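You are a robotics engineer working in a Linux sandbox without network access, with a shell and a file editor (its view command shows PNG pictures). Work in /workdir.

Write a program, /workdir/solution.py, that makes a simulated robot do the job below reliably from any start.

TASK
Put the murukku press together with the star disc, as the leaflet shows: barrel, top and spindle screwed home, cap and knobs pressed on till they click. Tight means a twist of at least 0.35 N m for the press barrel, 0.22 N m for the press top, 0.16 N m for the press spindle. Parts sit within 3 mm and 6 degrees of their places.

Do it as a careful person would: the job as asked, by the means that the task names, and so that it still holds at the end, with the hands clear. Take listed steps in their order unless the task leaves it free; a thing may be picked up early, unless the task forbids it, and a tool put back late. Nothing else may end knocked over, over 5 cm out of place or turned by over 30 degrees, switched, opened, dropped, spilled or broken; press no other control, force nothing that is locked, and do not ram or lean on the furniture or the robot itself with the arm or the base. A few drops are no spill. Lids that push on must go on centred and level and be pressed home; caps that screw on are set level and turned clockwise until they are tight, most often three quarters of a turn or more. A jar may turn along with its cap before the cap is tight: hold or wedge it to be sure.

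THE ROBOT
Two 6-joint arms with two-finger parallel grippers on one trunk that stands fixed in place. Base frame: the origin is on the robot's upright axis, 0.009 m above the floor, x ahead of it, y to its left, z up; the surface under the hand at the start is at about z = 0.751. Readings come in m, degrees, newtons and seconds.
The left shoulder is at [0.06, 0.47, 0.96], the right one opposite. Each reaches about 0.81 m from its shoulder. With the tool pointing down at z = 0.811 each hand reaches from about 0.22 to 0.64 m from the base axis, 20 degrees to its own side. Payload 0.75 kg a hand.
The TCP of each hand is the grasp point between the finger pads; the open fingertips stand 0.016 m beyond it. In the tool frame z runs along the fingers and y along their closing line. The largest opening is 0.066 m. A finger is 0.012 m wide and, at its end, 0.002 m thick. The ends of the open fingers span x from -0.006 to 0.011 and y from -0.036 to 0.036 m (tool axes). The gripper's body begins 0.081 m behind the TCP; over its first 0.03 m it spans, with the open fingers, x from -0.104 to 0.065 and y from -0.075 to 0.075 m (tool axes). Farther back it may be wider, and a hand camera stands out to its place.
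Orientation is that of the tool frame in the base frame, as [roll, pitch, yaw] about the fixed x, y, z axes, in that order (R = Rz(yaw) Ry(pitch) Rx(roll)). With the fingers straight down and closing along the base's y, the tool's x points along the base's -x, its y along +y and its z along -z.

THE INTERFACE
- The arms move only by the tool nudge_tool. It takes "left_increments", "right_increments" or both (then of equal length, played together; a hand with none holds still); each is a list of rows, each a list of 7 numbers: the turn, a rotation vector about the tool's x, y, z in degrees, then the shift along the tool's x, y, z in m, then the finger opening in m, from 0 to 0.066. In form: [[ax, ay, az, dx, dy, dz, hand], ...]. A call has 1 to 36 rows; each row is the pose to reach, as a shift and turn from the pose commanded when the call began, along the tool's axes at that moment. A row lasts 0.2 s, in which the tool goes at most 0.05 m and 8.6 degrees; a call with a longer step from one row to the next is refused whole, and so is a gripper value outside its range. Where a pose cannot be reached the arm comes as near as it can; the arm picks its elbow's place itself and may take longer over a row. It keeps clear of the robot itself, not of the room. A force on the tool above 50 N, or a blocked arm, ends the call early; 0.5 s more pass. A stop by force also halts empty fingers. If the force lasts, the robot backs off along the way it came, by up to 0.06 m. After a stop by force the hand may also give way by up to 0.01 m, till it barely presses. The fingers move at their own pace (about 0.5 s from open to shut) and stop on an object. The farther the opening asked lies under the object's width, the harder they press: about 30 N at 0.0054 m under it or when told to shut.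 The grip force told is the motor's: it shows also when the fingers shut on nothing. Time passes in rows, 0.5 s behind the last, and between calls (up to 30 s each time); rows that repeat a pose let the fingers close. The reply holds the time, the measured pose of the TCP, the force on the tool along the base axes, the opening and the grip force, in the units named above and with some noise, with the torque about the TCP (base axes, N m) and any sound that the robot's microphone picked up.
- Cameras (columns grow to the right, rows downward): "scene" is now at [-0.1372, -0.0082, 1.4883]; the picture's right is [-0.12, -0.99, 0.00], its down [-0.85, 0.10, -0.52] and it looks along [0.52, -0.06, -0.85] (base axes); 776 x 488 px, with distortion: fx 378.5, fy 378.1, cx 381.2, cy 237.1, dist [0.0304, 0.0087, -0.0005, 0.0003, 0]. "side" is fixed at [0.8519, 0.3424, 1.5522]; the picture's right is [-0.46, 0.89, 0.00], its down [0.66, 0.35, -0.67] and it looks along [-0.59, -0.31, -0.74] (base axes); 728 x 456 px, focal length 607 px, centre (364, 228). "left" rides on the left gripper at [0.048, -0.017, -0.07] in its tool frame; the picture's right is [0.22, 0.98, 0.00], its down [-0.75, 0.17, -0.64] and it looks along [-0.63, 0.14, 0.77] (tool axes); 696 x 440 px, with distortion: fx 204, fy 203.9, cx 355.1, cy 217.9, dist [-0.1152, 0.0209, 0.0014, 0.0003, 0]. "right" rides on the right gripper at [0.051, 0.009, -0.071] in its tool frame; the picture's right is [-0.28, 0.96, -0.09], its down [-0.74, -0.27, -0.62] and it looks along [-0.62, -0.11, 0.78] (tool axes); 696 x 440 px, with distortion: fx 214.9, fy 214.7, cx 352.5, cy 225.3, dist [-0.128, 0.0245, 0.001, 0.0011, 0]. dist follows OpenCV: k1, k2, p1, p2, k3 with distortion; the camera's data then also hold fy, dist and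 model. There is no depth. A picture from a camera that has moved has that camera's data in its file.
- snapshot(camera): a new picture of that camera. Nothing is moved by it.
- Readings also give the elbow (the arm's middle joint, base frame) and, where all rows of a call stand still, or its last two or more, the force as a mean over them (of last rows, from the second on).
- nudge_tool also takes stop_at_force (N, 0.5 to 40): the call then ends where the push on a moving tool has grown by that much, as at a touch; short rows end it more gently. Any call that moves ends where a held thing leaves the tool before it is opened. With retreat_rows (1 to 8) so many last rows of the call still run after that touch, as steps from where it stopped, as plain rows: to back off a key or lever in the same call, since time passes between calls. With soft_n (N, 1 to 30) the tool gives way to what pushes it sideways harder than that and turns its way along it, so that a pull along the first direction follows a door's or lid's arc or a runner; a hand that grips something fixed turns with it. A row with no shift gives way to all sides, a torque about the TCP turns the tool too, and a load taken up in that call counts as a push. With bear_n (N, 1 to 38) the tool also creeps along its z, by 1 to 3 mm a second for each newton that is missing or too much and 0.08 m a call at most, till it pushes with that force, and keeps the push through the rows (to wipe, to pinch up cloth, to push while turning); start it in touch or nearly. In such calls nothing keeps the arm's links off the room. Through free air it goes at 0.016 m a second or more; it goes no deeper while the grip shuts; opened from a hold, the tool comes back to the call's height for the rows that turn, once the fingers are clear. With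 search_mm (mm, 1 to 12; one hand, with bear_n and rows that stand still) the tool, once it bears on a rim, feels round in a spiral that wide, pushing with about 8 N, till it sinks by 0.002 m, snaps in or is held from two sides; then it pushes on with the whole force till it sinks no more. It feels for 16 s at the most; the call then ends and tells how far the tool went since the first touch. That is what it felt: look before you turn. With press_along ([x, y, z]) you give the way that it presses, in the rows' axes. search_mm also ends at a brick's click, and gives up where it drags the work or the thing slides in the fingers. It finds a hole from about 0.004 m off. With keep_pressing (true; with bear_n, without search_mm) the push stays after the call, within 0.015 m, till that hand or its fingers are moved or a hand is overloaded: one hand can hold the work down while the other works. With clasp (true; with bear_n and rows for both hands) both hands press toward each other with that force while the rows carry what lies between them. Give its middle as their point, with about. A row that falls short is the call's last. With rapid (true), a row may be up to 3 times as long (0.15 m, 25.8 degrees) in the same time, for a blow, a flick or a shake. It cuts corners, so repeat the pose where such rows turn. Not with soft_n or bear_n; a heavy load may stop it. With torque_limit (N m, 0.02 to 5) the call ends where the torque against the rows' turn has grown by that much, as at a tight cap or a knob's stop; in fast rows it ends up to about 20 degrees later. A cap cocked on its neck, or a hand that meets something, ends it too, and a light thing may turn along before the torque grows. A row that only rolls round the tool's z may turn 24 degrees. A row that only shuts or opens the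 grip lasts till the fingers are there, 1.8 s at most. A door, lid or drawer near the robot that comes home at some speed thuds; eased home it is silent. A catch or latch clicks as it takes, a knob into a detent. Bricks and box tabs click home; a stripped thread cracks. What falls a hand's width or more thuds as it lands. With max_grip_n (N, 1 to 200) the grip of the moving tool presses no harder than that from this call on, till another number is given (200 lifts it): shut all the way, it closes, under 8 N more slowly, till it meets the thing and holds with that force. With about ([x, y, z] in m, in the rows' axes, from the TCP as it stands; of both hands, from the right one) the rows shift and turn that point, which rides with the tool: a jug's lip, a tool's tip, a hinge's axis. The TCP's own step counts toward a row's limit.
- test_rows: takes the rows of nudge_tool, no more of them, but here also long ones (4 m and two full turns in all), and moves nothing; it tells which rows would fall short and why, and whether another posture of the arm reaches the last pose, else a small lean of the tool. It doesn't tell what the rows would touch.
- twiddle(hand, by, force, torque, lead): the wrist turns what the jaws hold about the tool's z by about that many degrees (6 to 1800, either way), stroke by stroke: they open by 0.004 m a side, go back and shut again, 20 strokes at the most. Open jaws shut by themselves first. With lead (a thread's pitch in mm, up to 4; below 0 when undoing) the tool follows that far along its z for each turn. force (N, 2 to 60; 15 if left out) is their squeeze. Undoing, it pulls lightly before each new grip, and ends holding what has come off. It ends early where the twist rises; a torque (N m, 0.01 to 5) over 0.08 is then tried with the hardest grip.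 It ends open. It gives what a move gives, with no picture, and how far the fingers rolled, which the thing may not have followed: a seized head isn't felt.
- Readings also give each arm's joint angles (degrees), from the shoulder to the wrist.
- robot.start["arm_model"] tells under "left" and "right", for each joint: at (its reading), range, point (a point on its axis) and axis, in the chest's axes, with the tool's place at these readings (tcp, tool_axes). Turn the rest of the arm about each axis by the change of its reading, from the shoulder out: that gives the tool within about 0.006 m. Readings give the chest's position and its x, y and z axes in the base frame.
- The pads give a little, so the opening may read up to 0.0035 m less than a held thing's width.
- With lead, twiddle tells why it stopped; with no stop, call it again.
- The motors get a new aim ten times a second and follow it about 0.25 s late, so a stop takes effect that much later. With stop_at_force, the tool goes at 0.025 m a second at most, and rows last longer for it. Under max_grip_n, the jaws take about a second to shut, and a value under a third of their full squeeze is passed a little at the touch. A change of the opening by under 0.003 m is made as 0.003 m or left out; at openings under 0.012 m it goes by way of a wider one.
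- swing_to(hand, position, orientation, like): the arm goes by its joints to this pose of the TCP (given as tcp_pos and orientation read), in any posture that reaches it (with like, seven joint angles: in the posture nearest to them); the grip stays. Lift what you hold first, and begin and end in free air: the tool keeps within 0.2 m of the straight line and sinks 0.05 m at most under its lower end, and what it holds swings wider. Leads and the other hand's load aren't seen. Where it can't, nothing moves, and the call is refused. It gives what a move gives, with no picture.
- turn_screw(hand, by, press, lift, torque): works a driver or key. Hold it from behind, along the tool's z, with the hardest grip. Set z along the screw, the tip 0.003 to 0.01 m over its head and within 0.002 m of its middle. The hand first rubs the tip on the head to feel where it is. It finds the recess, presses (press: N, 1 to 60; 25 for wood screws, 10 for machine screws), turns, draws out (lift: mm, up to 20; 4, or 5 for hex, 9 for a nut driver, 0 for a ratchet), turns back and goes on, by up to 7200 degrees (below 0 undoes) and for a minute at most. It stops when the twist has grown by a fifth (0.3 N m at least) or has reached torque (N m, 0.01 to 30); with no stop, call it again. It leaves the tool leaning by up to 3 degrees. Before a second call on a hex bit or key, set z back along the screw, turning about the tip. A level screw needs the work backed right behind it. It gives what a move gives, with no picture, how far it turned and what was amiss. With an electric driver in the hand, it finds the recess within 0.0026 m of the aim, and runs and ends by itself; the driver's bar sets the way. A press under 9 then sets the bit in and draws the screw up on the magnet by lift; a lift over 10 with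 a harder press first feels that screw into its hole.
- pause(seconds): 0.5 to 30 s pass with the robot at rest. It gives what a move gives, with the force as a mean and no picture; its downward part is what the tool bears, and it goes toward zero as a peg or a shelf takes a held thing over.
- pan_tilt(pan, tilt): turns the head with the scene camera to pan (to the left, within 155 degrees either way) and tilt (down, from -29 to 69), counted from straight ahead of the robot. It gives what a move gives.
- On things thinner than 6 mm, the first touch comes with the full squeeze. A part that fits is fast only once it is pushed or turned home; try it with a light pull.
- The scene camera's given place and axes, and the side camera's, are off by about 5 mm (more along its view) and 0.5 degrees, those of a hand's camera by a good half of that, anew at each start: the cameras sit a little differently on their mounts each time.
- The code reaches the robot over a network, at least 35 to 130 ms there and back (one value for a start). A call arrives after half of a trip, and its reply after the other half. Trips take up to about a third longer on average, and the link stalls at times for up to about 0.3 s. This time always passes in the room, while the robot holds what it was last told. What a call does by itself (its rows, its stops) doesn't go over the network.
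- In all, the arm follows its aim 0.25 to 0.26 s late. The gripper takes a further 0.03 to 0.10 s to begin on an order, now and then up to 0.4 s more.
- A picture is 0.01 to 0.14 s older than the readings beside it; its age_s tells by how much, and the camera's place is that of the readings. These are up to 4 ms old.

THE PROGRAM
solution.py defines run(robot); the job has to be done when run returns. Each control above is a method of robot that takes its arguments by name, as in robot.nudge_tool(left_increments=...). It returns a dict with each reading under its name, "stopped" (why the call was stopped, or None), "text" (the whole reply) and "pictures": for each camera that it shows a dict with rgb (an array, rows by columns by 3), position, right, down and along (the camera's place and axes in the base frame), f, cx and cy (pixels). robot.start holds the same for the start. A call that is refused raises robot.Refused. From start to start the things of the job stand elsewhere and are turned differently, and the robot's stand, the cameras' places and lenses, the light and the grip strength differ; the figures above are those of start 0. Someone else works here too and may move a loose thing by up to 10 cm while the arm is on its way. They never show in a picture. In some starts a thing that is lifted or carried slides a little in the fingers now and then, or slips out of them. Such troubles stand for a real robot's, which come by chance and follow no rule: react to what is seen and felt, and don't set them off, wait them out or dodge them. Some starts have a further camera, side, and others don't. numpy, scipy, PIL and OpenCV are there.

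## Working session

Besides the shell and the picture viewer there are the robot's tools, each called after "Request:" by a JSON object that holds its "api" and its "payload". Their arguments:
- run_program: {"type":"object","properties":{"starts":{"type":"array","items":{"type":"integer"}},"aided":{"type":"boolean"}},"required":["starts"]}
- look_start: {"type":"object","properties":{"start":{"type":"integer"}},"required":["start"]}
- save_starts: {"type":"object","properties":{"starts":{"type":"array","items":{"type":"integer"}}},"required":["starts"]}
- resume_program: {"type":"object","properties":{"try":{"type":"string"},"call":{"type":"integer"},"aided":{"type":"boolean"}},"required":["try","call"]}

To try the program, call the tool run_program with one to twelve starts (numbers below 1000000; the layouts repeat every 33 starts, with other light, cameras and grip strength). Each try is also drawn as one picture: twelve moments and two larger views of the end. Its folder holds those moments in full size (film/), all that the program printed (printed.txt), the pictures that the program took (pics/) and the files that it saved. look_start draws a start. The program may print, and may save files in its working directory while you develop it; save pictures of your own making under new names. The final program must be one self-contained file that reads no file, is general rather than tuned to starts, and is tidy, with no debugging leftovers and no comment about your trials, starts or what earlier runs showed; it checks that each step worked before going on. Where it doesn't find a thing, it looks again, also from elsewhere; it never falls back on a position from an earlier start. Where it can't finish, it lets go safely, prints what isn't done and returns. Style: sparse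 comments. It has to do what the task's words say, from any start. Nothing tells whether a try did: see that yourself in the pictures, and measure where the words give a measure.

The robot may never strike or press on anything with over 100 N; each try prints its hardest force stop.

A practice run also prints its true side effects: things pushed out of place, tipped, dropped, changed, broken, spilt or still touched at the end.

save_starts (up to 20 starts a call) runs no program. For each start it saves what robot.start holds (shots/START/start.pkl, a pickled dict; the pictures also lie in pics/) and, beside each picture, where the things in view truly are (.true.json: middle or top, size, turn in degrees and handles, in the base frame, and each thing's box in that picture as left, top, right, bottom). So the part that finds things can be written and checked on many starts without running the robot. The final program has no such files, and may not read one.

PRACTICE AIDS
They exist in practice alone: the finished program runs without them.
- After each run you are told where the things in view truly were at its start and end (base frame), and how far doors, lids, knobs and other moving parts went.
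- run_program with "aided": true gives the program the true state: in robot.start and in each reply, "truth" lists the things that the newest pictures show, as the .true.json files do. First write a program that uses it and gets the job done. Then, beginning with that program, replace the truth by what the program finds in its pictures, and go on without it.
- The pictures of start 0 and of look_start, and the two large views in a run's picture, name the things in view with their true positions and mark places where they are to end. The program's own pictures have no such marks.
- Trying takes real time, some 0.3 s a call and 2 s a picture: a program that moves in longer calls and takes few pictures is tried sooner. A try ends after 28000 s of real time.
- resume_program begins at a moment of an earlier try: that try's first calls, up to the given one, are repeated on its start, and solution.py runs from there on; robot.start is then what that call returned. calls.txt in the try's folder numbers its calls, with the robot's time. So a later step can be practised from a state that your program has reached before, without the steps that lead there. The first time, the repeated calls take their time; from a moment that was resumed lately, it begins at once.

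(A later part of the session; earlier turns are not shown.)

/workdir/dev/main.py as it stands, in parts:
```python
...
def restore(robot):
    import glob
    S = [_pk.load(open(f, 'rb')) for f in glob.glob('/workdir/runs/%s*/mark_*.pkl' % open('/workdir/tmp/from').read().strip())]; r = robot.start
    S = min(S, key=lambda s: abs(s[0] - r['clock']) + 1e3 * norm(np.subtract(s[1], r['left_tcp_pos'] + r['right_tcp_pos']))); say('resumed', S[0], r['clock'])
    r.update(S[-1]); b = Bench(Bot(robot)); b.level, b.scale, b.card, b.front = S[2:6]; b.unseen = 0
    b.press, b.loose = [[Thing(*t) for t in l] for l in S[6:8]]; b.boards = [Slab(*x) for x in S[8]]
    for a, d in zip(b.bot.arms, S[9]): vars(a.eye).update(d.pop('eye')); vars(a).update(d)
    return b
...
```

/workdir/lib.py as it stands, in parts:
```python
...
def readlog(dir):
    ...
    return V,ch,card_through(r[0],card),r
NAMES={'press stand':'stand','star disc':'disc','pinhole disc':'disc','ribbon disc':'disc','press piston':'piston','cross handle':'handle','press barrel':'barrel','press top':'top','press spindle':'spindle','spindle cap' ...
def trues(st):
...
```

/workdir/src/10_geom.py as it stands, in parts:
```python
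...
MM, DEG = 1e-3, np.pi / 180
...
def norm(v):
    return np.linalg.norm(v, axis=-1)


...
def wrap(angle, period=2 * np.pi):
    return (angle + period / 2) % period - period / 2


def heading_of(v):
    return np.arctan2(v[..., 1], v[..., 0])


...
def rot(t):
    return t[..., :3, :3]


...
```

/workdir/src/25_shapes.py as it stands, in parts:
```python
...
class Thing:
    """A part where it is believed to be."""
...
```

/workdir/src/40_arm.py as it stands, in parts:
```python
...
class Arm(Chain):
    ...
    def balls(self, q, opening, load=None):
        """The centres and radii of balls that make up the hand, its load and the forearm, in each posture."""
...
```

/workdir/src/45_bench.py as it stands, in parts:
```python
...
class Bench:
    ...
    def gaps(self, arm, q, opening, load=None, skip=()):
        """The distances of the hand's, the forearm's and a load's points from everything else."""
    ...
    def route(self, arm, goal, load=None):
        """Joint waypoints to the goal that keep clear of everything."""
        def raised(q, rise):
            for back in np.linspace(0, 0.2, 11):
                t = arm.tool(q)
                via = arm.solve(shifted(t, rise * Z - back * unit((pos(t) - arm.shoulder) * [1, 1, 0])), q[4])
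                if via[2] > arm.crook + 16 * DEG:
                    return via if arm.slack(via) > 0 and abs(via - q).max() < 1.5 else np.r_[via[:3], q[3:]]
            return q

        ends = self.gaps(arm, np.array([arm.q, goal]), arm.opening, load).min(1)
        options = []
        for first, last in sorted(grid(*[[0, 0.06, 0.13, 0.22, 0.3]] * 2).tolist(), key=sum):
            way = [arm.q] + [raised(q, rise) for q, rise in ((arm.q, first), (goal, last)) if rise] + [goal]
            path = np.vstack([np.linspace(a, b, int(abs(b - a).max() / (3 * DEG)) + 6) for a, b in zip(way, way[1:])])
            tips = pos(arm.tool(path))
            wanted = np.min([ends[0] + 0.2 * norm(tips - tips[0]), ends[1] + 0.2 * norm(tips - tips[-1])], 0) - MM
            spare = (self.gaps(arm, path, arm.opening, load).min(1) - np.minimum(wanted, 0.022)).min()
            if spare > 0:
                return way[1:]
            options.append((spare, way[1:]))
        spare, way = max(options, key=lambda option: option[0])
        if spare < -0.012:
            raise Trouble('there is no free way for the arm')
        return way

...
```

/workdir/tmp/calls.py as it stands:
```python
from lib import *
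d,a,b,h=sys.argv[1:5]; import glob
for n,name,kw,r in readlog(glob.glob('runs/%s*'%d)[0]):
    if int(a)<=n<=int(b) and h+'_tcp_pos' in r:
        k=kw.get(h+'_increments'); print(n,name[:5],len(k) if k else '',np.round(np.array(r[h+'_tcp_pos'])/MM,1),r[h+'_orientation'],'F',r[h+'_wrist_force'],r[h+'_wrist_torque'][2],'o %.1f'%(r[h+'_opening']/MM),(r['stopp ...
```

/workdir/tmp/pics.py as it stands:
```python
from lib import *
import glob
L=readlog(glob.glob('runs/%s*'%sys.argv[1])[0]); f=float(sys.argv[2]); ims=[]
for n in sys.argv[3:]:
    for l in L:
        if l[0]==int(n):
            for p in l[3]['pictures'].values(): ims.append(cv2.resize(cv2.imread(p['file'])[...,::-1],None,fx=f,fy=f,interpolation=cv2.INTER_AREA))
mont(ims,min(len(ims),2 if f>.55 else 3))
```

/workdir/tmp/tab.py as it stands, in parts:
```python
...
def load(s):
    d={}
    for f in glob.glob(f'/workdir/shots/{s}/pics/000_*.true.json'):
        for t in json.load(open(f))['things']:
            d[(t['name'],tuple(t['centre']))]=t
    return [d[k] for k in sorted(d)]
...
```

```bash
cd /workdir && ./show 032
```

```text
## /workdir/runs/032_start6/out.txt
resumed 164 164
==== barrel
 grasp 0.233 left (48 50 9) 40 False
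 load 17 [-2.9 0.9 19.6] 1.45 T [-2 1 95] y-25 t0 S [420 32] y-95
 load 20 [-0.1 1.3 2.5] 0.987 T [ 0 2 78] y-24 t1 S [420 32] y-95
 settled False [-0.2 0.7 2.4]
 down [ 0.2 -0.2 0.6] -5.6
 down [-0.3 0. 0.2] -5.1
 down [-0.1 -0.6 -1.6] -5.2
 down [-0.5 0. -3.4] -4.5
 down [-0.2 -0. -3.4] -3.8
 down [ 0.4 -0.2 -3.4] -1.8
 load 38 [ 0.3 -0.2 -3.7] 0.126 T [ 0 0 72] y-29 t0 S [421 32] y-95
 likeliest 1 0.25 0.406 0.405 [-0.6 -0.2 6.2]
 INSPECT 44 0.614 6.15 0.183 0.406 T [ 0 0 72] y-29 t0 S [421 32] y-95
 strokes left 330 0
 stroke 54 6.15 43 [-1.2 1.3 -0.6] 0.0846 48.4 T [ 0 0 70] y15 t0 S [422 34] y-98
 stroke 63 4.19 43 [-0.8 0.9 -0.4] 0.106 48.2 T [ 0 0 69] y46 t0 S [422 35] y-101
 stroke 74 2.4 43 [ 0.3 -0.2 -0.5] 0.111 49.3 T [ 0 0 67] y82 t0 S [423 35] y-102
 stroke 81 0.565 13 [-0.6 0.1 0.5] 0.0862 50 T [ 0 0 66] y-15 t0 S [423 36] y-104
 twist 0 0.0488 -10 9.46 [0.1 0.2 0.1 0. ]
 twist 1 0.0724 -14 10.3 [ 0.2 0.2 0.1 -0.8]
 twist 2 0.07 -17.3 14.8 [ 0.2 0.3 0.1 -2. ]
 twist 3 0.0639 -17.3 17.3 [ 0.1 0.4 -0.5 -3.2]
 stroke 95 0.326 10 [ 0.4 -0.1 0.9] 0.15 48.4 T [ 0 0 66] y-90 t0 S [422 37] y-160
 twist 0 0.0267 -10 9.07 [ 0.1 0.3 0. -0. ]
 twist 1 0.237 -14 10.4 [-0.5 0.5 0.1 -0.5]
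 twist 2 0.285 -18 16.3 [-0.4 0.6 0.1 -1.6]
 twist 3 0.322 -22 19 [-0.4 0.7 -0.2 -2.5]
 twist 4 0.41 -26 29.9 [-0.4 1.4 -1.2 -3.8]
 twist 5 0.439 -30 36.8 [-0.4 1.5 -1.3 -4.7]
 twist 6 0.519 -33.7 38 [-0.4 1.6 -1.3 -5.6]
 twist 7 0.604 -36 42.6 [-0.4 1.7 -1.3 -6.4]
 twist 8 0.733 -36 41.4 [-0.4 1.7 -1.3 -7.4]
 TIGHT 0.604 T [ 0 0 66] y-97 t0 S [421 38] y-162
 INSPECT 113 0.308 -0.0388 0.387 0.533 T [ 0 0 66] y-97 t0 S [421 38] y-162
MARK barrel 116 clock 353 real 256
==== piston
 grasp 0.328 left (65 20 6) 10 False
 load 133 [ 1. 0.8 22. ] 0.633 T [ 1 1 162] y75 t0 S [421 38] y-162
 load 136 [0.6 0. 5.5] 0.289 T [ 1 1 145] y75 t0 S [421 38] y-162
 settled False [ 0.4 -0.2 2.1]
 down [ 0.1 0.4 -0.1] 3.1
 down [ 0.3 0. -2. ] 1.9
 down [-0.1 0.4 -4.7] 1.1
 down [ 0.3 -0.2 -9.7] 1.2
 down [ 0.6 -0.8 -14.4] 2.4
 down [ 0.5 0.5 -19.3] 1.8
 down [ 0.3 0.7 -24.8] 0.8
 down [ 0.4 0.7 -30.5] 1.6
 down [ 0.6 -0. -35.5] 0
 down [ 0.9 -0.7 -38.5] 0.9
 down [ 0.7 -0.2 -43.4] 1.4
 down [ -1.1 0.9 -56.8] -1.8
 down [ -0.3 0.3 -64.1] 1.4
 down [ 0.3 -0.5 -68.7] 3.9
 load 162 [ 0.8 -1. -68.9] 0.894 T [ 0 0 71] y75 t1 S [421 38] y-162
 INSPECT 168 0.613 0.682 0.408 0.556 T [ 0 -1 65] y75 t0 S [421 39] y-162
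MARK piston 171 clock 419 real 334
==== top
 grasp 0.236 left (27 26 4) 20 False
 load 189 [ 0. 0.4 20.9] 1.14 T [ 0 0 141] y-119 t1 S [421 39] y-162
 load 192 [-0.9 0.6 3.4] 0.326 T [ -1 0 123] y-119 t1 S [421 39] y-162
 settled True [-0.2 0.1 2.1]
 down [ 0.1 -0.4 1.7] -1.4
 down [ 0.3 -0.1 0.3] -1.7
 down [ 0.4 -0.2 0.4] -0.5
 down [ 0.5 -0.2 0.5] 0.1
 load 202 [ 0.4 -0.3 0.1] 0.32 T [ 0 -1 120] y-119 t1 S [421 39] y-162
 load 205 [-0.1 -0.4 6.7] 0.2 T [ 0 -1 126] y-119 t1 S [421 39] y-162
 settled False [ 0.3 -0.4 1.9]
 down [ 0.1 -0.7 1.9] -1.2
 down [ 0.4 0.4 -0.3] -1.8
 down [-0.3 0.6 -3.8] -4
 down [-0.2 -0.4 -5.9] -0.7
 down [-0.2 -0.6 -5.9] -1.2
 down [-0.1 -0.6 -5.9] 0.9
 load 223 [-0.2 -0.1 -6.3] 0.783 T [ 0 0 114] y-118 t0 S [421 38] y-162
 likeliest 2 0.166 0.53 0.53 [-0.4 -0.2 6.2]
 INSPECT 229 0.261 6.17 0.698 0.53 T [ 0 0 114] y-118 t0 S [421 38] y-162
 strokes left 330 0
 stroke 238 6.17 43 [-1. -0.1 0. ] 0.0929 25.4 T [ 0 0 112] y-82 t0 S [421 39] y-162
 stroke 246 4.78 43 [-0.5 -0.1 -1.5] 0.0719 23.9 T [ 0 0 110] y-52 t0 S [422 39] y-163
 stroke 257 3.19 43 [-1. 1. -0.8] 0.0663 23.9 T [ 0 0 109] y-7 t0 S [421 41] y-165
 stroke 268 1.53 36 [-0.2 0.5 -1. ] 0.206 23.9 T [ 0 0 108] y99 t0 S [422 42] y48
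 twist 0 -0.0242 -10 4.83 [0.1 0.1 0.1 0. ]
 twist 1 0.233 -14 10.6 [ 0.2 0.1 0.1 -0.4]
 twist 2 0.275 -18 21.9 [ 0.3 0.2 0.1 -1.3]
 twist 3 0.227 -22 24.2 [ 0.3 0.4 -0. -2.7]
 twist 4 0.295 -26 30.9 [ 0.4 0.6 -0. -4.1]
 twist 5 0.228 -27.3 26.3 [ 0.4 0.6 -0. -5.1]
 twist 6 0.246 -27.3 28.3 [ 0.4 0.6 -0. -6.3]
 twist 7 0.265 -27.3 28.5 [ 0.4 0.6 -0. -7.6]
 twist 8 0.246 -27.3 28.5 [ 0.4 0.6 -0. -9. ]
 twist 9 0.397 -27.3 28.5 [ 0.4 0.7 -0. -9.7]
 twist 10 0.533 -31.9 40.6 [ 0.6 0.8 -0.1 -10.7]
 TIGHT 0.397 T [ 0 0 108] y88 t0 S [422 42] y47
 INSPECT 288 0.395 0.728 0.723 0.535 T [ 0 0 108] y88 t0 S [422 42] y47
MARK top 291 clock 619 real 675
==== spindle
 grasp 0.558 right (55 22 4) 40 False
 load 309 [ 1. -0.6 22.2] 0.65 T [ 2 -1 185] y-84 t1 S [422 42] y47
 load 312 [ 0.5 -0.2 4. ] 1.03 T [ 1 1 168] y-84 t2 S [422 42] y47
 settled False [-0.7 -0.9 -1.3]
 down [-0.6 -0.7 -1.4] -2.9
 down [-0.3 0.1 -1.3] -1.2
 load 326 [-0.7 0.8 -1.2] 0.845 T [ 0 0 162] y-88 t0 S [422 42] y47
 likeliest 1 0.0539 0.425 0.425 [-0.5 0.1 19.6]
 INSPECT 333 0.606 19.5 0.602 0.425 T [ 0 0 161] y-164 t0 S [422 42] y46
 strokes left 150 18
 stroke 342 19.5 19 [-1.9 -0.2 -0.3] 0.0372 10.4 T [ 0 0 159] y51 t0 S [421 42] y46
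 stroke 349 18.5 19 [-1.4 -1.3 1. ] 0.0952 9.4 T [ 0 0 157] y-90 t0 S [421 42] y46
 stroke 355 15.8 19 [ 0.9 -0.8 -0.4] -0.0144 9.4 T [ 0 0 156] y150 t0 S [421 41] y46
 stroke 362 14 19 [ 0.6 1. -0.6] -0.0452 9.4 T [ 0 0 154] y31 t0 S [421 41] y46
 stroke 368 12.2 19 [ 0.1 -0.2 -0.7] 0.0542 9.4 T [ 0 0 152] y-90 t0 S [421 41] y46
 stroke 375 10.6 19 [-0.5 -0.3 0.9] 0.0679 9.4 T [ 0 0 151] y150 t0 S [420 41] y46
 stroke 381 9.09 19 [ 0.2 -0.6 -0.5] 0.125 9.4 T [ 1 0 149] y30 t0 S [420 41] y46
 stroke 390 7.23 19 [ 0.3 -1.1 -0.6] 0.12 9.4 T [ 0 0 147] y-90 t0 S [421 40] y46
 stroke 399 5.72 19 [ 0.6 -0.1 1.6] 0.0968 9.4 T [ 0 0 146] y151 t0 S [421 40] y46
 stroke 405 4.05 19 [-0.5 -0.7 0. ] 0.0531 9.4 T [ 0 0 144] y31 t0 S [420 40] y46
 stroke 411 2.28 9 [-0.6 -0.1 -0.4] 0.0401 9.4 T [ 0 0 143] y-15 t0 S [420 39] y47
 twist 0 -0.00293 -10 11.4 [-0.4 0.6 0.2 -0. ]
 twist 1 -0.00841 -14 14 [-1. 1.5 -0.1 -0.9]
 twist 2 0.0354 -14 18.2 [-1. 1.5 -0.1 -2.3]
 twist 3 -8.63e-05 -15.6 14.4 [-0.9 1.6 -0.2 -3.8]
 stroke 423 1.37 9 [-1.4 0.6 0.2] 0.0468 9.4 T [ 0 0 142] y-75 t0 S [417 41] y46
 twist 0 0.00995 -10 14.2 [-1. 1.5 -0.2 -0.1]
 twist 1 -0.0109 -14 13.8 [-1.2 1.8 -0.2 -0.9]
 twist 2 0.0207 -14.4 13.6 [-1.9 2. -0.4 -2.5]
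 twist 3 0.0594 -14.9 15.1 [-1.9 1.9 -0.4 -3.5]
 stroke 437 0.466 9 [-0.7 1.4 0.4] 0.16 9.4 T [ 0 0 142] y-131 t0 S [413 45] y9
 twist 0 0.0263 -10 9.95 [0. 0.4 0. 0.2]
 twist 1 0.123 -14 15.6 [-1.7 0.5 0. -0.8]
 twist 2 0.158 -18 20.7 [-2.1 1.1 -0.2 -1.8]
 twist 3 0.25 -21.1 28.4 [-2.4 1.7 -0.4 -3. ]
 twist 4 0.201 -25.3 30.1 [-2.5 1.9 -0.4 -4.4]
 twist 5 0.192 -25.3 28.5 [-2.6 1.9 -0.5 -5.5]
 twist 6 0.25 -25.3 27.9 [-2.7 2.1 -0.5 -6.8]
 twist 7 0.233 -25.3 26.7 [-3.3 2.7 -0.5 -8. ]
 twist 8 0.316 -25.3 32.8 [-3.2 2.6 -0.6 -9.1]
 twist 9 0.295 -28.2 31 [ -3.2 2.6 -0.5 -10.5]
 twist 10 0.313 -28.2 32.7 [ -3.2 3. -0.7 -11.8]
 twist 11 0.326 -28.2 30.9 [ -3.4 3. -0.7 -12.9]
 twist 12 0.298 -28.7 36 [ -3.4 3. -0.6 -14.6]
 twist 13 0.356 -28.7 33.1 [ -3.4 3. -0.7 -15.8]
 TIGHT 0.326 T [ 0 0 142] y-142 t0 S [410 48] y6
 INSPECT 460 0.212 -0.152 0.359 0.151 T [ 0 0 142] y-142 t0 S [410 48] y6
MARK spindle 463 clock 912 real 1142
==== handle
 grasp 0.656 right (7.5 21.8 3) 30 False
 grasp 2.08 right (8.5 21.8 2) 30 False
 load 564 [ 2. -2.6 18.4] 2.86 T [ 3 -2 214] y53 t2 S [410 48] y6
 load 567 [ 1. -0.7 0.3] 0.844 T [ 1 0 196] y53 t1 S [410 48] y6
 settled True [ 0.2 -0.2 1.6]
 down [-0.1 -0.5 -1.2] 0.9
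 down [-1. -0.6 -1.9] 1.2
 down [-0.3 -0.2 -3.7] 0.8
 down [-0.2 -0.2 -6.7] 0.6
 down [ 0. -0.2 -10.9] 0.5
 load 580 [ -0.1 -0.1 -10.6] 1.02 T [ 0 0 185] y54 t2 S [410 48] y6
 likeliest 59 0.0901 0.455 0.455 [ 0.2 -0.4 9.2]
 INSPECT 586 0.198 9.13 1.18 0.455 T [ 0 0 185] y46 t2 S [410 48] y6
TROUBLE 601 there is no free way for the arm T [ 0 0 176] y33 t0 S [410 48] y6
 self.recover() File "solution.py", line 1909, in recover raise Trouble('giving up') <run_path>.Trouble: giving up 
```

```bash
cd /workdir && cat > tmp/yaw.py <<'E'
from lib import *
import glob
L=readlog(glob.glob('runs/%s*'%sys.argv[1])[0]); last=None
for l in L:
    T={t['name']:t for t in l[3].get('truth') or []}
    if 'press stand' in T and 'press barrel' in T:
        y=lambda a,b:int(wrap(T[a]['yaw']-T[b]['yaw'],360)) if a in T and b in T and norm(np.subtract(T[a]['centre'],T[b]['centre'])[:2])<.003 else None
        o=(y('press barrel','press stand'),y('press top','press barrel'),y('press spindle','press top'))
        if o!=last: print(l[0],*o,end=' | '); last=o
print(); print(T.get('press barrel'))
E
./py tmp/yaw.py 032; sed -n '585,690p' runs/032_start6/calls.txt | awk '{print $1,$2,$3,$4}' | awk '{printf "%s ",$0; if(NR%6==0)print ""}' | head -12
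```

```text
0 None None None | 12 70 None None | 18 71 None None | 21 70 None None | 30 71 None None | 31 70 None None | 32 69 None None | 34 68 None None | 35 67 None None | 36 66 None None | 52 67 None None | 53 173 None None | 54 113 None None | 61 111 None None | 62 -153 None None | 63 147 None None | 73 -115 None None | 74 -176 None None | 80 -175 None None | 81 89 None None | 84 87 None None | 85 86 None None | 95 70 None None | 98 69 None None | 100 68 None None | 101 67 None None | 102 66 None None | 103 65 None None | 104 64 None None | 105 65 None None | 183 65 -22 None | 206 65 -23 None | 207 65 -22 None | 210 65 -21 None | 211 65 -22 None | 217 65 -21 None | 220 65 -22 None | 221 65 -21 None | 236 65 -22 None | 237 64 76 None | 238 64 16 None | 244 64 10 None | 245 65 106 None | 246 65 46 None | 249 65 47 None | 255 65 52 None | 256 64 154 None | 257 64 94 None | 262 64 93 None | 266 64 94 None | 267 64 -11 None | 268 64 -13 None | 271 64 -14 None | 272 63 -15 None | 273 63 -16 None | 274 63 -17 None | 275 63 -18 None | 276 63 -20 None | 277 63 -21 None | 278 62 -21 None | 279 61 -21 None | 280 62 -21 None | 303 62 -21 -172 | 304 62 -21 None | 305 62 -21 -172 | 315 62 -21 -173 | 319 62 -21 -174 | 320 62 -21 -175 | 324 62 -21 -176 | 327 62 -21 110 | 328 62 -21 109 | 342 62 -21 -36 | 348 62 -21 -35 | 349 62 -21 -177 | 354 62 -21 -176 | 355 62 -21 63 | 361 62 -21 64 | 362 62 -21 -56 | 368 62 -21 -177 | 369 62 -21 -179 | 374 62 -21 -178 | 375 62 -21 63 | 380 62 -21 64 | 381 62 -21 -57 | 389 62 -21 -58 | 390 62 -21 -177 | 398 62 -21 -176 | 399 62 -21 64 | 405 62 -21 -56 | 410 62 -21 -57 | 411 61 -20 -103 | 413 61 -20 -104 | 414 61 -20 -105 | 415 61 -20 -106 | 422 61 -20 -96 | 423 62 -21 -162 | 425 62 -21 -163 | 426 62 -21 -164 | 427 62 -21 -165 | 436 62 -21 -157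 | 437 62 -21 179 | 440 62 -21 -180 | 441 62 -21 179 | 442 62 -21 178 | 443 61 -20 177 | 444 61 -21 177 | 445 62 -21 176 | 446 62 -21 175 | 447 62 -21 174 | 448 61 -20 174 | 449 61 -20 173 | 450 61 -21 173 | 451 61 -21 172 | 452 60 -20 172 | 
{'name': 'press barrel', 'centre': [0.41, 0.048, 0.859], 'size': [0.056, 0.056, 0.076], 'yaw': 66.0, 'tilt': 0, 'foot_top_z': [0.821, 0.897]}
585 912.0 s pause 586 913.8 s nudge_tool 587 916.0 s swing_to 588 917.2 s pause 589 917.3 s snapshot 590 918.8 s nudge_tool 
591 921.0 s swing_to 592 923.0 s swing_to 593 924.1 s pause 594 924.2 s snapshot 595 925.6 s swing_to 596 926.7 s pause 
597 926.8 s snapshot 598 927.9 s swing_to 599 929.1 s pause 600 929.3 s snapshot 601 930.6 s swing_to 602 931.7 s pause 
603 931.8 s snapshot 604 933.8 s swing_to 605 934.9 s pause 606 935.0 s snapshot 607 936.5 s swing_to 608 937.6 s pause 
609 937.8 s snapshot 610 939.5 s swing_to 611 940.6 s pause 612 940.7 s snapshot 613 943.1 s swing_to 614 944.2 s pause 
615 944.3 s snapshot 616 946.8 s swing_to 617 947.9 s pause 618 948.0 s snapshot 619 949.8 s swing_to 620 950.9 s pause 
621 951.0 s snapshot 622 952.7 s swing_to 623 953.8 s pause 624 953.9 s snapshot 625 955.2 s swing_to 626 956.7 s swing_to 
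627 957.8 s pause 628 957.9 s snapshot 629 960.0 s swing_to 630 962.2 s swing_to 631 963.3 s pause 632 963.4 s snapshot 
633 965.4 s swing_to 634 966.5 s pause 635 966.6 s snapshot 636 968.1 s swing_to 637 969.2 s pause 638 969.3 s snapshot 
639 972.0 s swing_to 640 973.1 s pause 641 973.2 s snapshot 642 975.5 s swing_to 643 976.6 s pause 644 976.7 s snapshot 
645 978.8 s swing_to 646 979.9 s pause 647 980.0 s snapshot 648 981.4 s swing_to 649 982.5 s pause 650 982.6 s snapshot 
651 985.2 s swing_to 652 986.4 s pause 653 986.5 s snapshot 654 988.8 s swing_to 655 989.9 s pause 656 990.0 s snapshot 
```

```bash
cd /workdir && ./show 032 'twist\|down' | sed -n '/TIGHT 0.326/,$p'; ./py tmp/calls.py 032 586 601 left; ./py tmp/calls.py 032 586 601 right; ./py tmp/pics.py 032 0.66 459 460 468 585 586
```

```text
 TIGHT 0.326 T [ 0 0 142] y-142 t0 S [410 48] y6
 watch right 0.13 22 90 15 0.00846 1
 press (0.15 0.214) [-2.4 2.7] [0.8 0.2]
 likeliest 0 0.151 0.151 0.0234 [-0. 0. -0.2]
 INSPECT 460 0.212 -0.152 0.359 0.151 T [ 0 0 142] y-142 t0 S [410 48] y6
MARK spindle 463 clock 912 real 1142
==== handle
 grasp 0.656 right (7.5 21.8 3) 30 False
 likeliest 0 -0.0135 -0.0135 0.00443 [0.6 0.4 0. ]
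 grasp 2.08 right (8.5 21.8 2) 30 False
 likeliest 0 0.47 0.47 0.0141 [ 0.6 0.2 -0. ]
 likeliest 0 0.457 0.457 -0.0328 [-0.1 0.2 -0.1]
 at [ 0.2 -0.2 -0.8]
 grip 0.65
 watch left 0.13 22 -90 15 0.045 1
 press (0.201 0.346) [-2.6 1.6] [1.8 0.6]
 likeliest 0 0.447 0.447 -0.0198 [-0.2 -0.8 0. ]
 load 564 [ 2. -2.6 18.4] 2.86 T [ 3 -2 214] y53 t2 S [410 48] y6
 press (0.362 0.365) [-0.2 0.2] [1.6 1.1]
 likeliest 0 0.459 0.459 0.47 [ 0.5 -0.4 -0.4]
 load 567 [ 1. -0.7 0.3] 0.844 T [ 1 0 196] y53 t1 S [410 48] y6
 settled True [ 0.2 -0.2 1.6]
 press (0.356 0.356) [-0.1 0.1] [1.5 1.1]
 likeliest 0 0.489 0.489 0.498 [-0.2 0.1 0.3]
 load 580 [ -0.1 -0.1 -10.6] 1.02 T [ 0 0 185] y54 t2 S [410 48] y6
 press (0.308 0.308) [ 0.2 -0.1] [1.3 1.3]
 likeliest 59 0.0901 0.455 0.455 [ 0.2 -0.4 9.2]
 INSPECT 586 0.198 9.13 1.18 0.455 T [ 0 0 185] y46 t2 S [410 48] y6
TROUBLE 601 there is no free way for the arm T [ 0 0 176] y33 t0 S [410 48] y6
 self.recover() File "solution.py", line 1909, in recover raise Trouble('giving up') <run_path>.Trouble: giving up 
587 swing  [ 300.   498.8 1080. ] [179.9, -0.1, -179.9] F [0.8, -1.0, -4.4] 0.01 o 66.1  
588 swing  [ 300.   499.3 1080.6] [179.8, -0.1, -179.9] F [0.5, -0.8, -5.5] -0.01 o 66.1  
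589 nudge 2 [ 299.5  500.1 1081.5] [179.9, 0.2, -179.9] F [-1.3, -1.2, -5.6] 0.0 o 0.0  
590 swing  [ 408.9   74.4 1003.4] [177.7, 9.2, 129.3] F [-8.0, 10.2, -3.7] -0.08 o 0.0  
591 nudge 6 [409.2  73.7 984.6] [177.6, 9.2, 128.7] F [2.0, -2.5, 4.0] 0.0 o 0.0  
592 nudge 2 [408.6  73.4 982.2] [177.7, 9.0, 128.8] F [-1.5, 1.7, 0.4] -0.02 o 0.0  
593 nudge 2 [409.2  73.1 982.5] [177.7, 9.0, 128.8] F [3.3, -2.0, 2.6] 0.04 o 0.0  
594 nudge 2 [409.3  73.  982.5] [177.6, 9.1, 128.7] F [-6.1, 6.7, -2.0] 0.0 o 0.0  
595 nudge 36 [436.9  56.8 983.9] [177.6, 9.3, 129.3] F [-10.5, 12.0, -4.7] -0.01 o 0.0  
596 nudge 12 [437.9  46.6 983.6] [177.7, 9.3, 129.3] F [-10.7, 13.0, -4.2] 0.0 o 0.0  
597 nudge 2 [437.9  46.6 983.6] [177.7, 9.3, 129.3] F [-11.7, 13.1, -6.1] -0.03 o 0.0  
598 nudge 6 [ 437.2   46.9 1008.1] [177.7, 9.4, 129.5] F [-12.3, 13.8, -5.9] -0.02 o 0.0  
599 swing  [ 437.8   46.7 1007.7] [177.7, 9.1, 129.5] F [-12.4, 13.7, -6.3] -0.06 o 0.0  
600 nudge 2 [ 438.7   46.4 1006.4] [177.8, 9.2, 129.6] F [-12.2, 14.4, -6.2] 0.03 o 65.9  
601 nudge  [ 438.7   46.4 1006.6] [177.8, 9.2, 129.6] F [-11.8, 14.7, -6.9] 0.02 o 65.9  
587 swing  [ 405.7   49.5 1017.7] [175.3, 33.5, -130.6] F [-5.5, -9.2, -2.2] 0.0 o 32.6  
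588 swing  [ 300.8 -501.2 1079.8] [-180.0, 0.1, -179.8] F [7.5, -0.2, 3.4] -0.02 o 32.6  
589 nudge  [ 300.2 -501.2 1079.2] [-180.0, 0.0, -179.8] F [8.0, -0.5, 4.0] 0.03 o 32.6  
590 swing  [ 300.1 -501.3 1079.3] [-180.0, 0.0, -179.8] F [7.1, -0.4, 3.1] -0.01 o 32.6  
591 nudge  [ 300.1 -501.3 1079.2] [-180.0, 0.0, -179.8] F [7.9, -1.2, 3.7] 0.01 o 32.6  
592 nudge  [ 300.1 -501.3 1079.2] [-180.0, 0.0, -179.8] F [8.1, -0.7, 1.6] 0.0 o 32.6  
593 nudge  [ 300.1 -501.3 1079.2] [-180.0, 0.0, -179.8] F [8.3, -0.8, 3.7] 0.0 o 32.6  
594 nudge  [ 300.1 -501.3 1079.2] [-180.0, 0.0, -179.8] F [8.2, -0.7, 3.2] -0.01 o 32.6  
595 nudge  [ 300.1 -501.3 1079.2] [-180.0, 0.0, -179.8] F [8.2, -0.5, 2.7] -0.01 o 32.6  
596 nudge  [ 300.1 -501.3 1079.2] [-180.0, 0.0, -179.8] F [8.2, -0.3, 2.9] 0.0 o 32.6  
597 nudge  [ 300.1 -501.3 1079.2] [-180.0, 0.0, -179.8] F [7.3, -1.0, 2.0] 0.01 o 32.6  
598 nudge  [ 300.1 -501.3 1079.2] [-180.0, 0.0, -179.8] F [9.2, -0.2, 2.5] 0.06 o 32.6  
599 swing  [ 300.1 -501.3 1079.2] [-180.0, 0.0, -179.8] F [8.4, -0.3, 2.7] 0.04 o 32.6  
600 nudge  [ 300.1 -501.3 1079.2] [-180.0, 0.0, -179.8] F [8.8, 0.0, 2.1] 0.04 o 32.6  
601 nudge 2 [ 299.3 -501.7 1079. ] [180.0, -0.2, -179.9] F [5.8, -0.3, 0.4] -0.03 o 65.5  
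```

View /workdir/tmp/a.png

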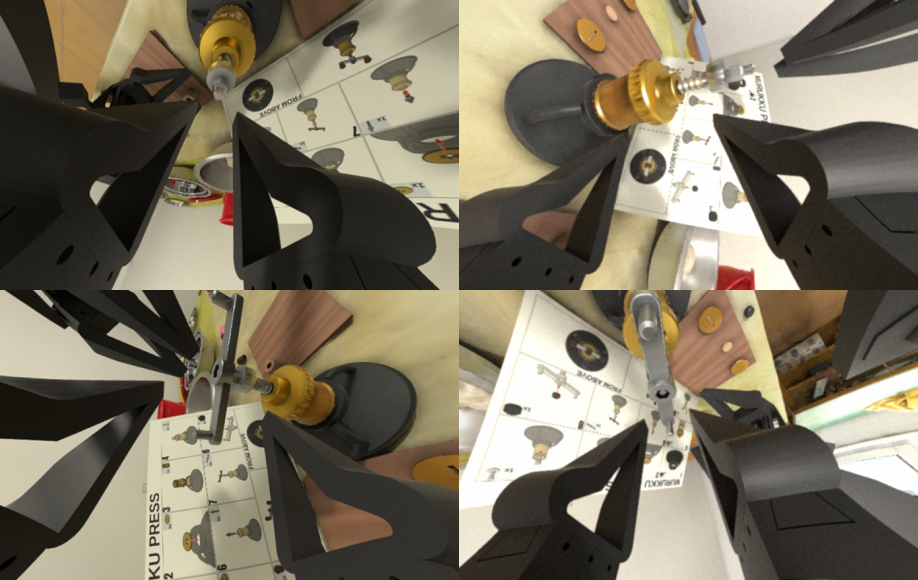

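```bash
cd /workdir && ./py -c "
from lib import *
for f in ('runs/032_start6/mark_463.pkl',):
    S=pickle.load(open(f,'rb'))
    for t in S[7]: t=Thing(*t); print(t.kind,t.middle*1e3,round(t.tilt/DEG),round(heading_of(rot(t.at)[:,0])/DEG))
L=readlog('runs/032_start6')
print([(l[0],l[1]) for l in L[463:474]])
"; ./py tmp/pics.py 032 1 467; cat src/55_find.py
```

```text
spare disc [385.59 324.96 770.53] 0 -5
spare disc [373.41 161.88 772.1 ] 0 -5
holder [ 444.61 -120.86  775.35] 0 -5
bottle cap [ 520.24 -495.07  768.41] 90 167
handle [ 419.13 -313.91  771.89] 6 94
cap [311.62 221.08 758.96] 0 -5
knob [ 514.98 -279.26  763.81] 87 63
knob [ 279.36 -307.33  762.39] 90 -145
[(463, 'pause'), (464, 'nudge_tool'), (465, 'swing_to'), (466, 'pause'), (467, 'snapshot'), (468, 'nudge_tool'), (469, 'swing_to'), (470, 'swing_to'), (471, 'pause'), (472, 'snapshot'), (473, 'swing_to')]


# ---------------------------------------------------------------- finding things

# Spans of redness and yellowness.
BRASS, GREY, WOOD = [(0.08, 0.2), (0.45, 1.3)], [(-0.08, -0.12), (0.06, 0.05)], [(0.2, -0.05), (0.45, 0.32)]
# Each loose thing's colour and the tilts at which it can rest, with the plainest to see first.
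LOOKS = {'disc': (BRASS, [0]), 'top': (BRASS, [0, 90, 180]), 'piston': (GREY, [0, 100, 180]),
         'barrel': (BRASS, [0, 92, 180]), 'holder': (None, [0]), 'bottle cap': (None, [0, 90]),
         'handle': (GREY, [0, 90, 180]), 'cap': (GREY, [0, 90, 180]), 'knob': (WOOD, [0, 88, 180]),
         'spindle': (GREY, [0, 76, 84, 96])}


def resting(kind, scale, tilts=None, step=None):
    """The thing in each way that it can lie, with its middle over the origin."""
    for tilt in tilts or LOOKS[kind][1]:
        thing = Thing(kind, pose(r=about(0, tilt * DEG)), scale)
        flat = shifted(thing.at, -thing.middle * [1, 1, 0] - thing.skin()[:, 2].min() * Z)
        period = 2 * np.pi if tilt % 180 else np.pi if kind == 'handle' else 0.01
        for yaw in np.arange(0, period, step or min(6 * MM / thing.extent, 0.3)):
            yield thing.moved(pose(r=about(2, yaw)) @ flat)


def stencil(thing, count=40):
    """Points, channels and weights that tell the thing from above; edges of each direction count alike."""
    points, tangents = thing.edges(np.array([0.001, 0, 0.6]), 2 * MM)
    angle = 2 * heading_of(tangents)
    rarity = np.cumsum(1 / np.exp(1.5 * np.cos(angle - angle[:, None])).sum(1))
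    edge = np.searchsorted(rarity, np.arange(0.5, count) / count * rarity[-1])
    speckled = thing.kind == 'spindle' and thing.tilt > 0.5
    body = apply(thing.at, grid([-4 * MM, 0, 4 * MM], [0], np.linspace(0.05, 0.95, 12 * speckled) * thing.height))
    return (np.vstack([points[edge], points[edge], body]), np.repeat([0, 1, 2], [count, count, len(body)]),
            np.r_[np.cos(angle[edge]), -np.sin(angle[edge]), np.ones(len(body))] / count)


class Relief:
    """The edges on which several views agree, in level layers over the table."""
    CELL = np.array([1.5, 1.5, 3]) * MM

    def __init__(self, views, corner, size):
        self.corner = corner
        nx, ny, layers = (np.array(size) / self.CELL / [8, 8, 1]).astype(int)
        self.grain = np.zeros((layers, 3, 8 * nx, 8 * ny), np.float32)
        for k, layer in enumerate(self.grain):
            nodes = grid(8 * np.arange(-1, nx + 1) + 3.5, 8 * np.arange(-1, ny + 1) + 3.5, [k]) * self.CELL
            nodes = apply(corner, nodes).reshape(nx + 2, ny + 2, 3)
            total = np.full(layer.shape[1:], 0.15, np.float32)
            for view in views:
                steep = steepness(pos(view.pose), nodes)
                used = np.flatnonzero(steep.any(0))
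                if len(used) > 3:
                    pixels, weight = (cv2.resize(np.float32(m[:, used]), None, fx=8, fy=8)[8:-8, 8:-8]
                                      for m in (view.project(nodes), steep))
                    weight *= cv2.remap(view.free, pixels, None, cv2.INTER_NEAREST)
                    tone = tone_of(cv2.remap(view.rgb, pixels, None, cv2.INTER_LINEAR))
                    span = slice(8 * used[0], 8 * used[-2])
                    layer[..., span] += weight * grain_of(tone, 0.03)
                    total[:, span] += weight
            layer /= total

    def cells(self, points):
        return apply(inverse(self.corner), points) / self.CELL

    def erase(self, points):
        """Drops the edges over and under a body that is known."""
        outline = cv2.convexHull(np.int32(self.cells(points).round()[:, [1, 0]].copy()))
        keep = np.ones(self.grain.shape[2:], np.uint8)
        self.grain *= cv2.erode(cv2.fillConvexPoly(keep, outline, 0), np.ones((3, 3)))

    def line_strength(self, frames):
        """How clear an edge runs along each frame's y."""
        cells = self.cells(apply(frames, grid([0], np.arange(-0.4, 0.4, 0.01), [0])))
        return -sample(self.grain[round(cells[0, 0, 2]), 0], cells[..., [1, 0]]).mean(1)

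    def boards(self, foot):
        """The clearest board on each side of the stand's foot."""
        _, split, k = self.cells(foot + 8 * MM * Z).round().astype(int)
        best = {}
        for yaw in np.arange(-25, 25.1, 1) * DEG:
            pairs = []
            for heading, sides in ((yaw, np.arange(162, 199, 3)), (yaw + 90 * DEG, np.arange(202, 244, 3))):
                across, along = about(2, heading)[:2, :2].T
                line = cv2.line(np.zeros((101, 101), np.float32), *np.int32(50.5 + np.outer([50, -50], along[::-1])), 1)
                edge = np.sin(2 * heading) * self.grain[k, 1] - np.cos(2 * heading) * self.grain[k, 0]
                edge = np.minimum(cv2.filter2D(edge, -1, line / line.sum()), 0.35)
                steps = np.outer(sides * MM / 2 / self.CELL[0], across).round().astype(int)
                pairs.append((sides, np.array([np.roll(edge, d, (0, 1)) + np.roll(edge, -d, (0, 1)) for d in steps])))
            total = sum(strength.max(0) for _, strength in pairs)
            for side in (1, -1):
                aside = side * (np.arange(total.shape[1]) - split) * self.CELL[1]
                _, score, _, (j, i) = cv2.minMaxLoc(total * ((aside > 0.16) & (aside < 0.3)))
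                if side not in best or score > best[side][0]:
                    at = self.corner @ pose(self.CELL * [i, j, 0] + (foot - pos(self.corner)) * Z, about(2, yaw))
                    best[side] = score, Slab(at, [sides[strength[:, i, j].argmax()] for sides, strength in pairs] + [8])
        return [board for _, board in best.values()]

    def candidates(self, shapes, levels, count):
        """The scores and places where one of these shapes, set on one of these levels, fits best."""
        shape, found = self.grain.shape[2:], []
        for thing in shapes:
            points, channels, weights = stencil(thing)
            for level in levels:
                lift = (level - pos(self.corner)[2]) * Z
                score = np.zeros(shape, np.float32)
                for (*cell, k), channel, weight in zip(((points + lift) / self.CELL).round().astype(int), channels, weights):
                    into, source = (tuple(slice(max(s * d, 0), n + min(s * d, 0)) for d, n in zip(cell, shape)) for s in (-1, 1))
                    cv2.scaleAdd(self.grain[min(k, len(self.grain) - 1), channel][source], weight, score[into], score[into])
                for _ in range(count):
                    _, best, _, (j, i) = cv2.minMaxLoc(score)
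                    cv2.circle(score, (j, i), 8, 0, -1)
                    found.append((best, thing.moved(self.corner @ shifted(thing.at, self.CELL * [i, j, 0] + lift))))
        chosen = []
        for best, thing in sorted(found, key=lambda pair: -pair[0]):
            near = [t for _, t in chosen if norm(thing.middle - t.middle) < thing.extent]
            same = any(norm(thing.middle - t.middle) < 0.012 and axis_of(thing.at) @ axis_of(t.at) > 0.7 for t in near)
            if len(near) < 4 and not same:
                chosen.append((best, thing))
            if len(chosen) == count:
                break
        return chosen


def nearest_views(views, point, count=8):
    return sorted((v for v in views if v.shows(point)), key=lambda v: v.scale_at(point))[:count]


def tones_at(points, view):
    return np.log(sample(view.rgb, view.project(points[view.shows(points)])) + 20.0)


def balance_white(views, chain, card):
    paper = apply(card, grid(np.linspace(-0.19, 0.19, 16), np.linspace(0.02, 0.27, 12), [0]))
    tones = np.vstack([tones_at(paper, v) for v in views if v.chain is chain])
    tones = tones[tones.max(1) < np.log(270)]
    chain.white = np.median(tones - tones[:, 1:2], 0)


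def miscolour(thing, views):
    """How far the thing's colour, against the leaflet's white, lies from what it should be."""
    span = LOOKS[thing.kind][0]
    points = thing.middle + 0.6 * (thing.skin() - thing.middle)
    hue = np.median(-np.diff(np.vstack([tones_at(points, v) - v.chain.white for v in views] + [0 * X])), 0)
    return norm(hue - np.clip(hue, *span)) if span else 0


def starriness(disc, views):
    """The star disc has a hole in its middle and nothing round it; the others have holes or a slot farther out."""
    spots = grid(*[np.arange(-16, 16.1, 0.8) * MM] * 2, [2.5 * MM])
    radius, points = norm(spots[:, :2]) / MM, apply(disc.at, spots * disc.scale)
    tones = [tones_at(points, v) for v in views if v.shows(points).all()] or [0 * points]
    marks = norm(np.mean([t - np.median(t, 0) for t in tones], 0))
    return marks[radius < 4].mean() / (np.percentile(marks[(radius > 9) & (radius < 16)], 95) + 0.01)


def find_fixtures(bench, relief, views):
    """The stand, which gives the table's height and the parts' size, the boards and the table's front edge."""
    sizes = [Thing('stand', pose(), scale) for scale in np.arange(0.88, 1.14, 0.02)]
    score, stand = relief.candidates(sizes, bench.level + np.arange(-18, 22, 3) * MM, 1)[0]
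    if score < 0.25:
        raise Trouble('the stand is not to be seen')
    stand = stand.fitted(nearest_views(views, stand.middle, 12), 3 * MM, growth=0.02)
    bench.level, bench.scale, bench.press = pos(stand.at)[2], stand.scale, [stand.moved(pose(pos(stand.at)))]
    x, yaw = grid(np.arange(-0.185, -0.08, MM), np.arange(-6, 6, 0.2) * DEG).T
    fronts = bench.middle @ pose(x[:, None] * X, about(2, yaw))
    bench.front = fronts[relief.line_strength(fronts).argmax()]
    bench.boards = relief.boards(pos(stand.at))


def find_loose(bench, relief, views):
    """What is not on the press yet, wherever and however it lies. Tells if all its parts were found."""
    wanted = STEPS[len(bench.press) - 1:]
    kinds = wanted + ['disc', 'disc', 'holder', 'bottle cap']
    relief.erase(apply(bench.card, grid([-0.21, 0.21], [0, 0.5], [0])))
    relief.erase(apply(bench.front, grid([-0.2, -0.02], [-0.7, 0.7], [0])))
    stand, bench.loose = bench.press[0], []
    relief.erase(Thing('top', stand.at, 1.2 * stand.scale).skin())
    for kind in filter(kinds.count, LOOKS):
        heights = [0, 8, 17] if kind == 'disc' else [0, 8, 14] if kind in ('cap', 'knob') else [0, 8]
        rated, count = [], kinds.count(kind)
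        for score, thing in relief.candidates(resting(kind, bench.scale), stand.point(0)[2] + np.array(heights) * MM * bench.scale,
                                              6 + 4 * count):
            near = nearest_views(views, thing.middle)
            level = kind != 'handle' and np.sin(thing.tilt) < 0.1
            thing = thing.fitted(near, 3 * MM, 0 if level else 5 * DEG, others=bench.solids)
            merit = thing.agreement(near, bench.solids) + 0.6 * score - 1.5 * miscolour(thing, near)
            afloat = abs(bench.distance(thing.skin(), bench.loose).min()) - (11 if kind == 'disc' else 4) * MM
            rated.append((merit - np.clip(afloat / (30 * MM), 0, 0.15), thing))
        for merit, thing in sorted(rated, key=lambda pair: -pair[0]):
            if all(norm(thing.middle - t.middle) > 0.016 and t.distance(thing.skin()).min() > -4 * MM for t in bench.loose):
                note(kind, merit) if count and merit < 0.55 else 0
                if count and merit > {'disc': 0.6, 'cap': 0.55}.get(kind, 0.41):
                    bench.loose.append(thing)
                    relief.erase(thing.skin())
                    count -= 1
                else:
                    break
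    discs = sorted((t for t in bench.loose if t.kind == 'disc'), key=lambda t: -starriness(t, nearest_views(views, t.middle)))
    for disc in discs[wanted.count('disc'):]:
        disc.kind = 'spare disc'
    return sum(t.kind in wanted for t in bench.loose) == len(wanted)


def relief_of(bench, views):
    return Relief(views, bench.middle @ pose([-0.19, -0.58, -0.021]), (0.42, 1.1, 0.129))


def search(bench):
    """Looks the table over anew."""
    for _ in range(2):
        bench.loose, bench.unseen = [], CLUTTER
        views = look_round(bench, 12)
        bench.unseen = 0
        if find_loose(bench, relief_of(bench, views), views):
            return


def survey(bench):
    """Learns how the arms truly stand and where everything is."""
    arms = bench.bot.arms
    for arm in arms:
        arm.swing(arm.parked)
    head, bench.card = look_for_card(bench.bot)
    views = []
    for count in (14, 8):
        views += look_round(bench, count)
        print_marks, _, fits = calibrate([head] + views, arms, bench.card)
        note('fits', fits)
        if all(sum(v.chain is arm and n > 15 for v, n in zip(views, fits[1:])) > 7 for arm in arms):
            break
    bench.card, bench.unseen = card_through(print_marks, bench.card), 0
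    for arm in arms:
        balance_white(views, arm, bench.card)
    relief = relief_of(bench, views)
    find_fixtures(bench, relief, views)
    if not find_loose(bench, relief, views):
        search(bench)
```

View /workdir/tmp/a.png

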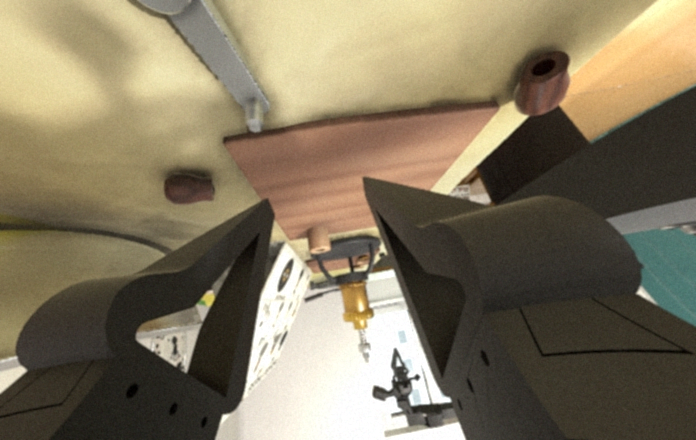

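```bash
cd /workdir && sed -n '30,60p' tmp/p1.py; ./py -c "
from lib import *
L=readlog('runs/032_start6')
for n in (300,460,467): print(n,[(t['centre'],t['yaw']) for t in L[n][3].get('truth') or [] if t['name']=='cross handle'])
"
cat > tmp/e.py <<'E'
from tmp.ed import *
sub('45',"""            options.append((spare, way[1:]))
""","""            options.append((spare, way[1:]))
            G = self.gaps(arm, path, arm.opening, load); k = (G.min(1) - np.minimum(wanted, 0.022)).argmin(); DBG.append((spare, first, last, k, len(path), G[k].argmin(), G.shape[1], arm.balls(path[k:k + 1], arm.opening, load)[0][0, G[k].argmin()], ends))  #DBG
""")
sub('45',"        options = []\n","        options = []\n        DBG = []  #DBG\n")
sub('45',"        if spare < -0.012:\n","        print('route', arm.name, arm.q / DEG, goal / DEG, max(DBG, key=lambda d: d[0]))  #DBG\n        if spare < -0.012:\n")
E
./py tmp/e.py; sed -i 's/plan_strokes(b,[^)]*)[^)]*)/plan_strokes(b,part,THREADS[kind].ledge,min(THREADS[kind].width*b.scale*MM+.014,WIDE))/' tmp/p1.py; sed -n '30,60p' tmp/p1.py | grep strokes
```

```text
                a.grip(g.opening+.01); b.go(a,a.solve(shifted(g.tool,.045*Z),a.solve(g.tool)[4])); b.loose.remove(th); a.load=th.moved(inverse(G)); a.hold=g.hold; a.grip(opening_for(th,g.hold,0))
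                tool=place_for(b,a,pose(f.spot(f.seat.rest)),f.rises,f.arc); b.go(a,a.solve(shifted(tool,f.rises[-1]*Z),a.solve(tool)[4]),a.load); a.plans=list(f.first_stroke(tool)); b.placed=[a.load.moved(a.at@a.load.at),a.load.moved(tool@a.load.at)]
                w=watch(b,a.other,f.spot(f.seat.entry+8)); x+=' w%.0f/%.1f'%(NOTES[-1][2]*100,NOTES[-1][6]) if w else ' NOWATCH'
                if f.arc: x+=' a%d'%len(a.plans)
                b.placed=[]; f.clear()
                if kind in THREADS:
                    p=Thing(kind,pose(f.spot(f.seat.rest)),b.scale); b.placed=[p]; plan_strokes(b,p,HOLDS[kind][0],opening_for(p,HOLDS[kind][0],13),270); x+=' s%d/%d'%NOTES[-1][2:]
                    if kind=='top': plan_strokes(b,p,HOLDS[kind][1],WIDE,75)
            except Trouble as e: x+=' !!%s'%e
            for a2 in b.bot.arms: a2.q=a2.parked; a2.plans=[]
            o.append('%s %.0f %s%d h%d o%d%s'%(kind[:3],g.cost,a.name[0],round(lean),HOLDS[kind].index(g.hold),round((g.opening-opening_for(th,g.hold,0))/MM),x))
        else: o.append(kind+' NONE'+x)
        b.placed=[]
        if th in b.loose: b.loose.remove(th)
        b.press.append(Thing(kind,pose(f.spot(f.seat.home),about(2,np.random.rand()*6)),b.scale))
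    print(d,'%.0fs'%(time.process_time()-t0),' | '.join(o),flush=True)
300 [([0.42, -0.31, 0.774], 94.0)]
460 [([0.42, -0.31, 0.774], 94.0)]
467 [([0.45, -0.38, 0.766], 99.0)]
                    p=Thing(kind,pose(f.spot(f.seat.rest)),b.scale); b.placed=[p]; plan_strokes(b,part,THREADS[kind].ledge,min(THREADS[kind].width*b.scale*MM+.014,WIDE)); x+=' s%d/%d'%NOTES[-1][2:]
                    if kind=='top': plan_strokes(b,p,HOLDS[kind][1],WIDE,75)
```

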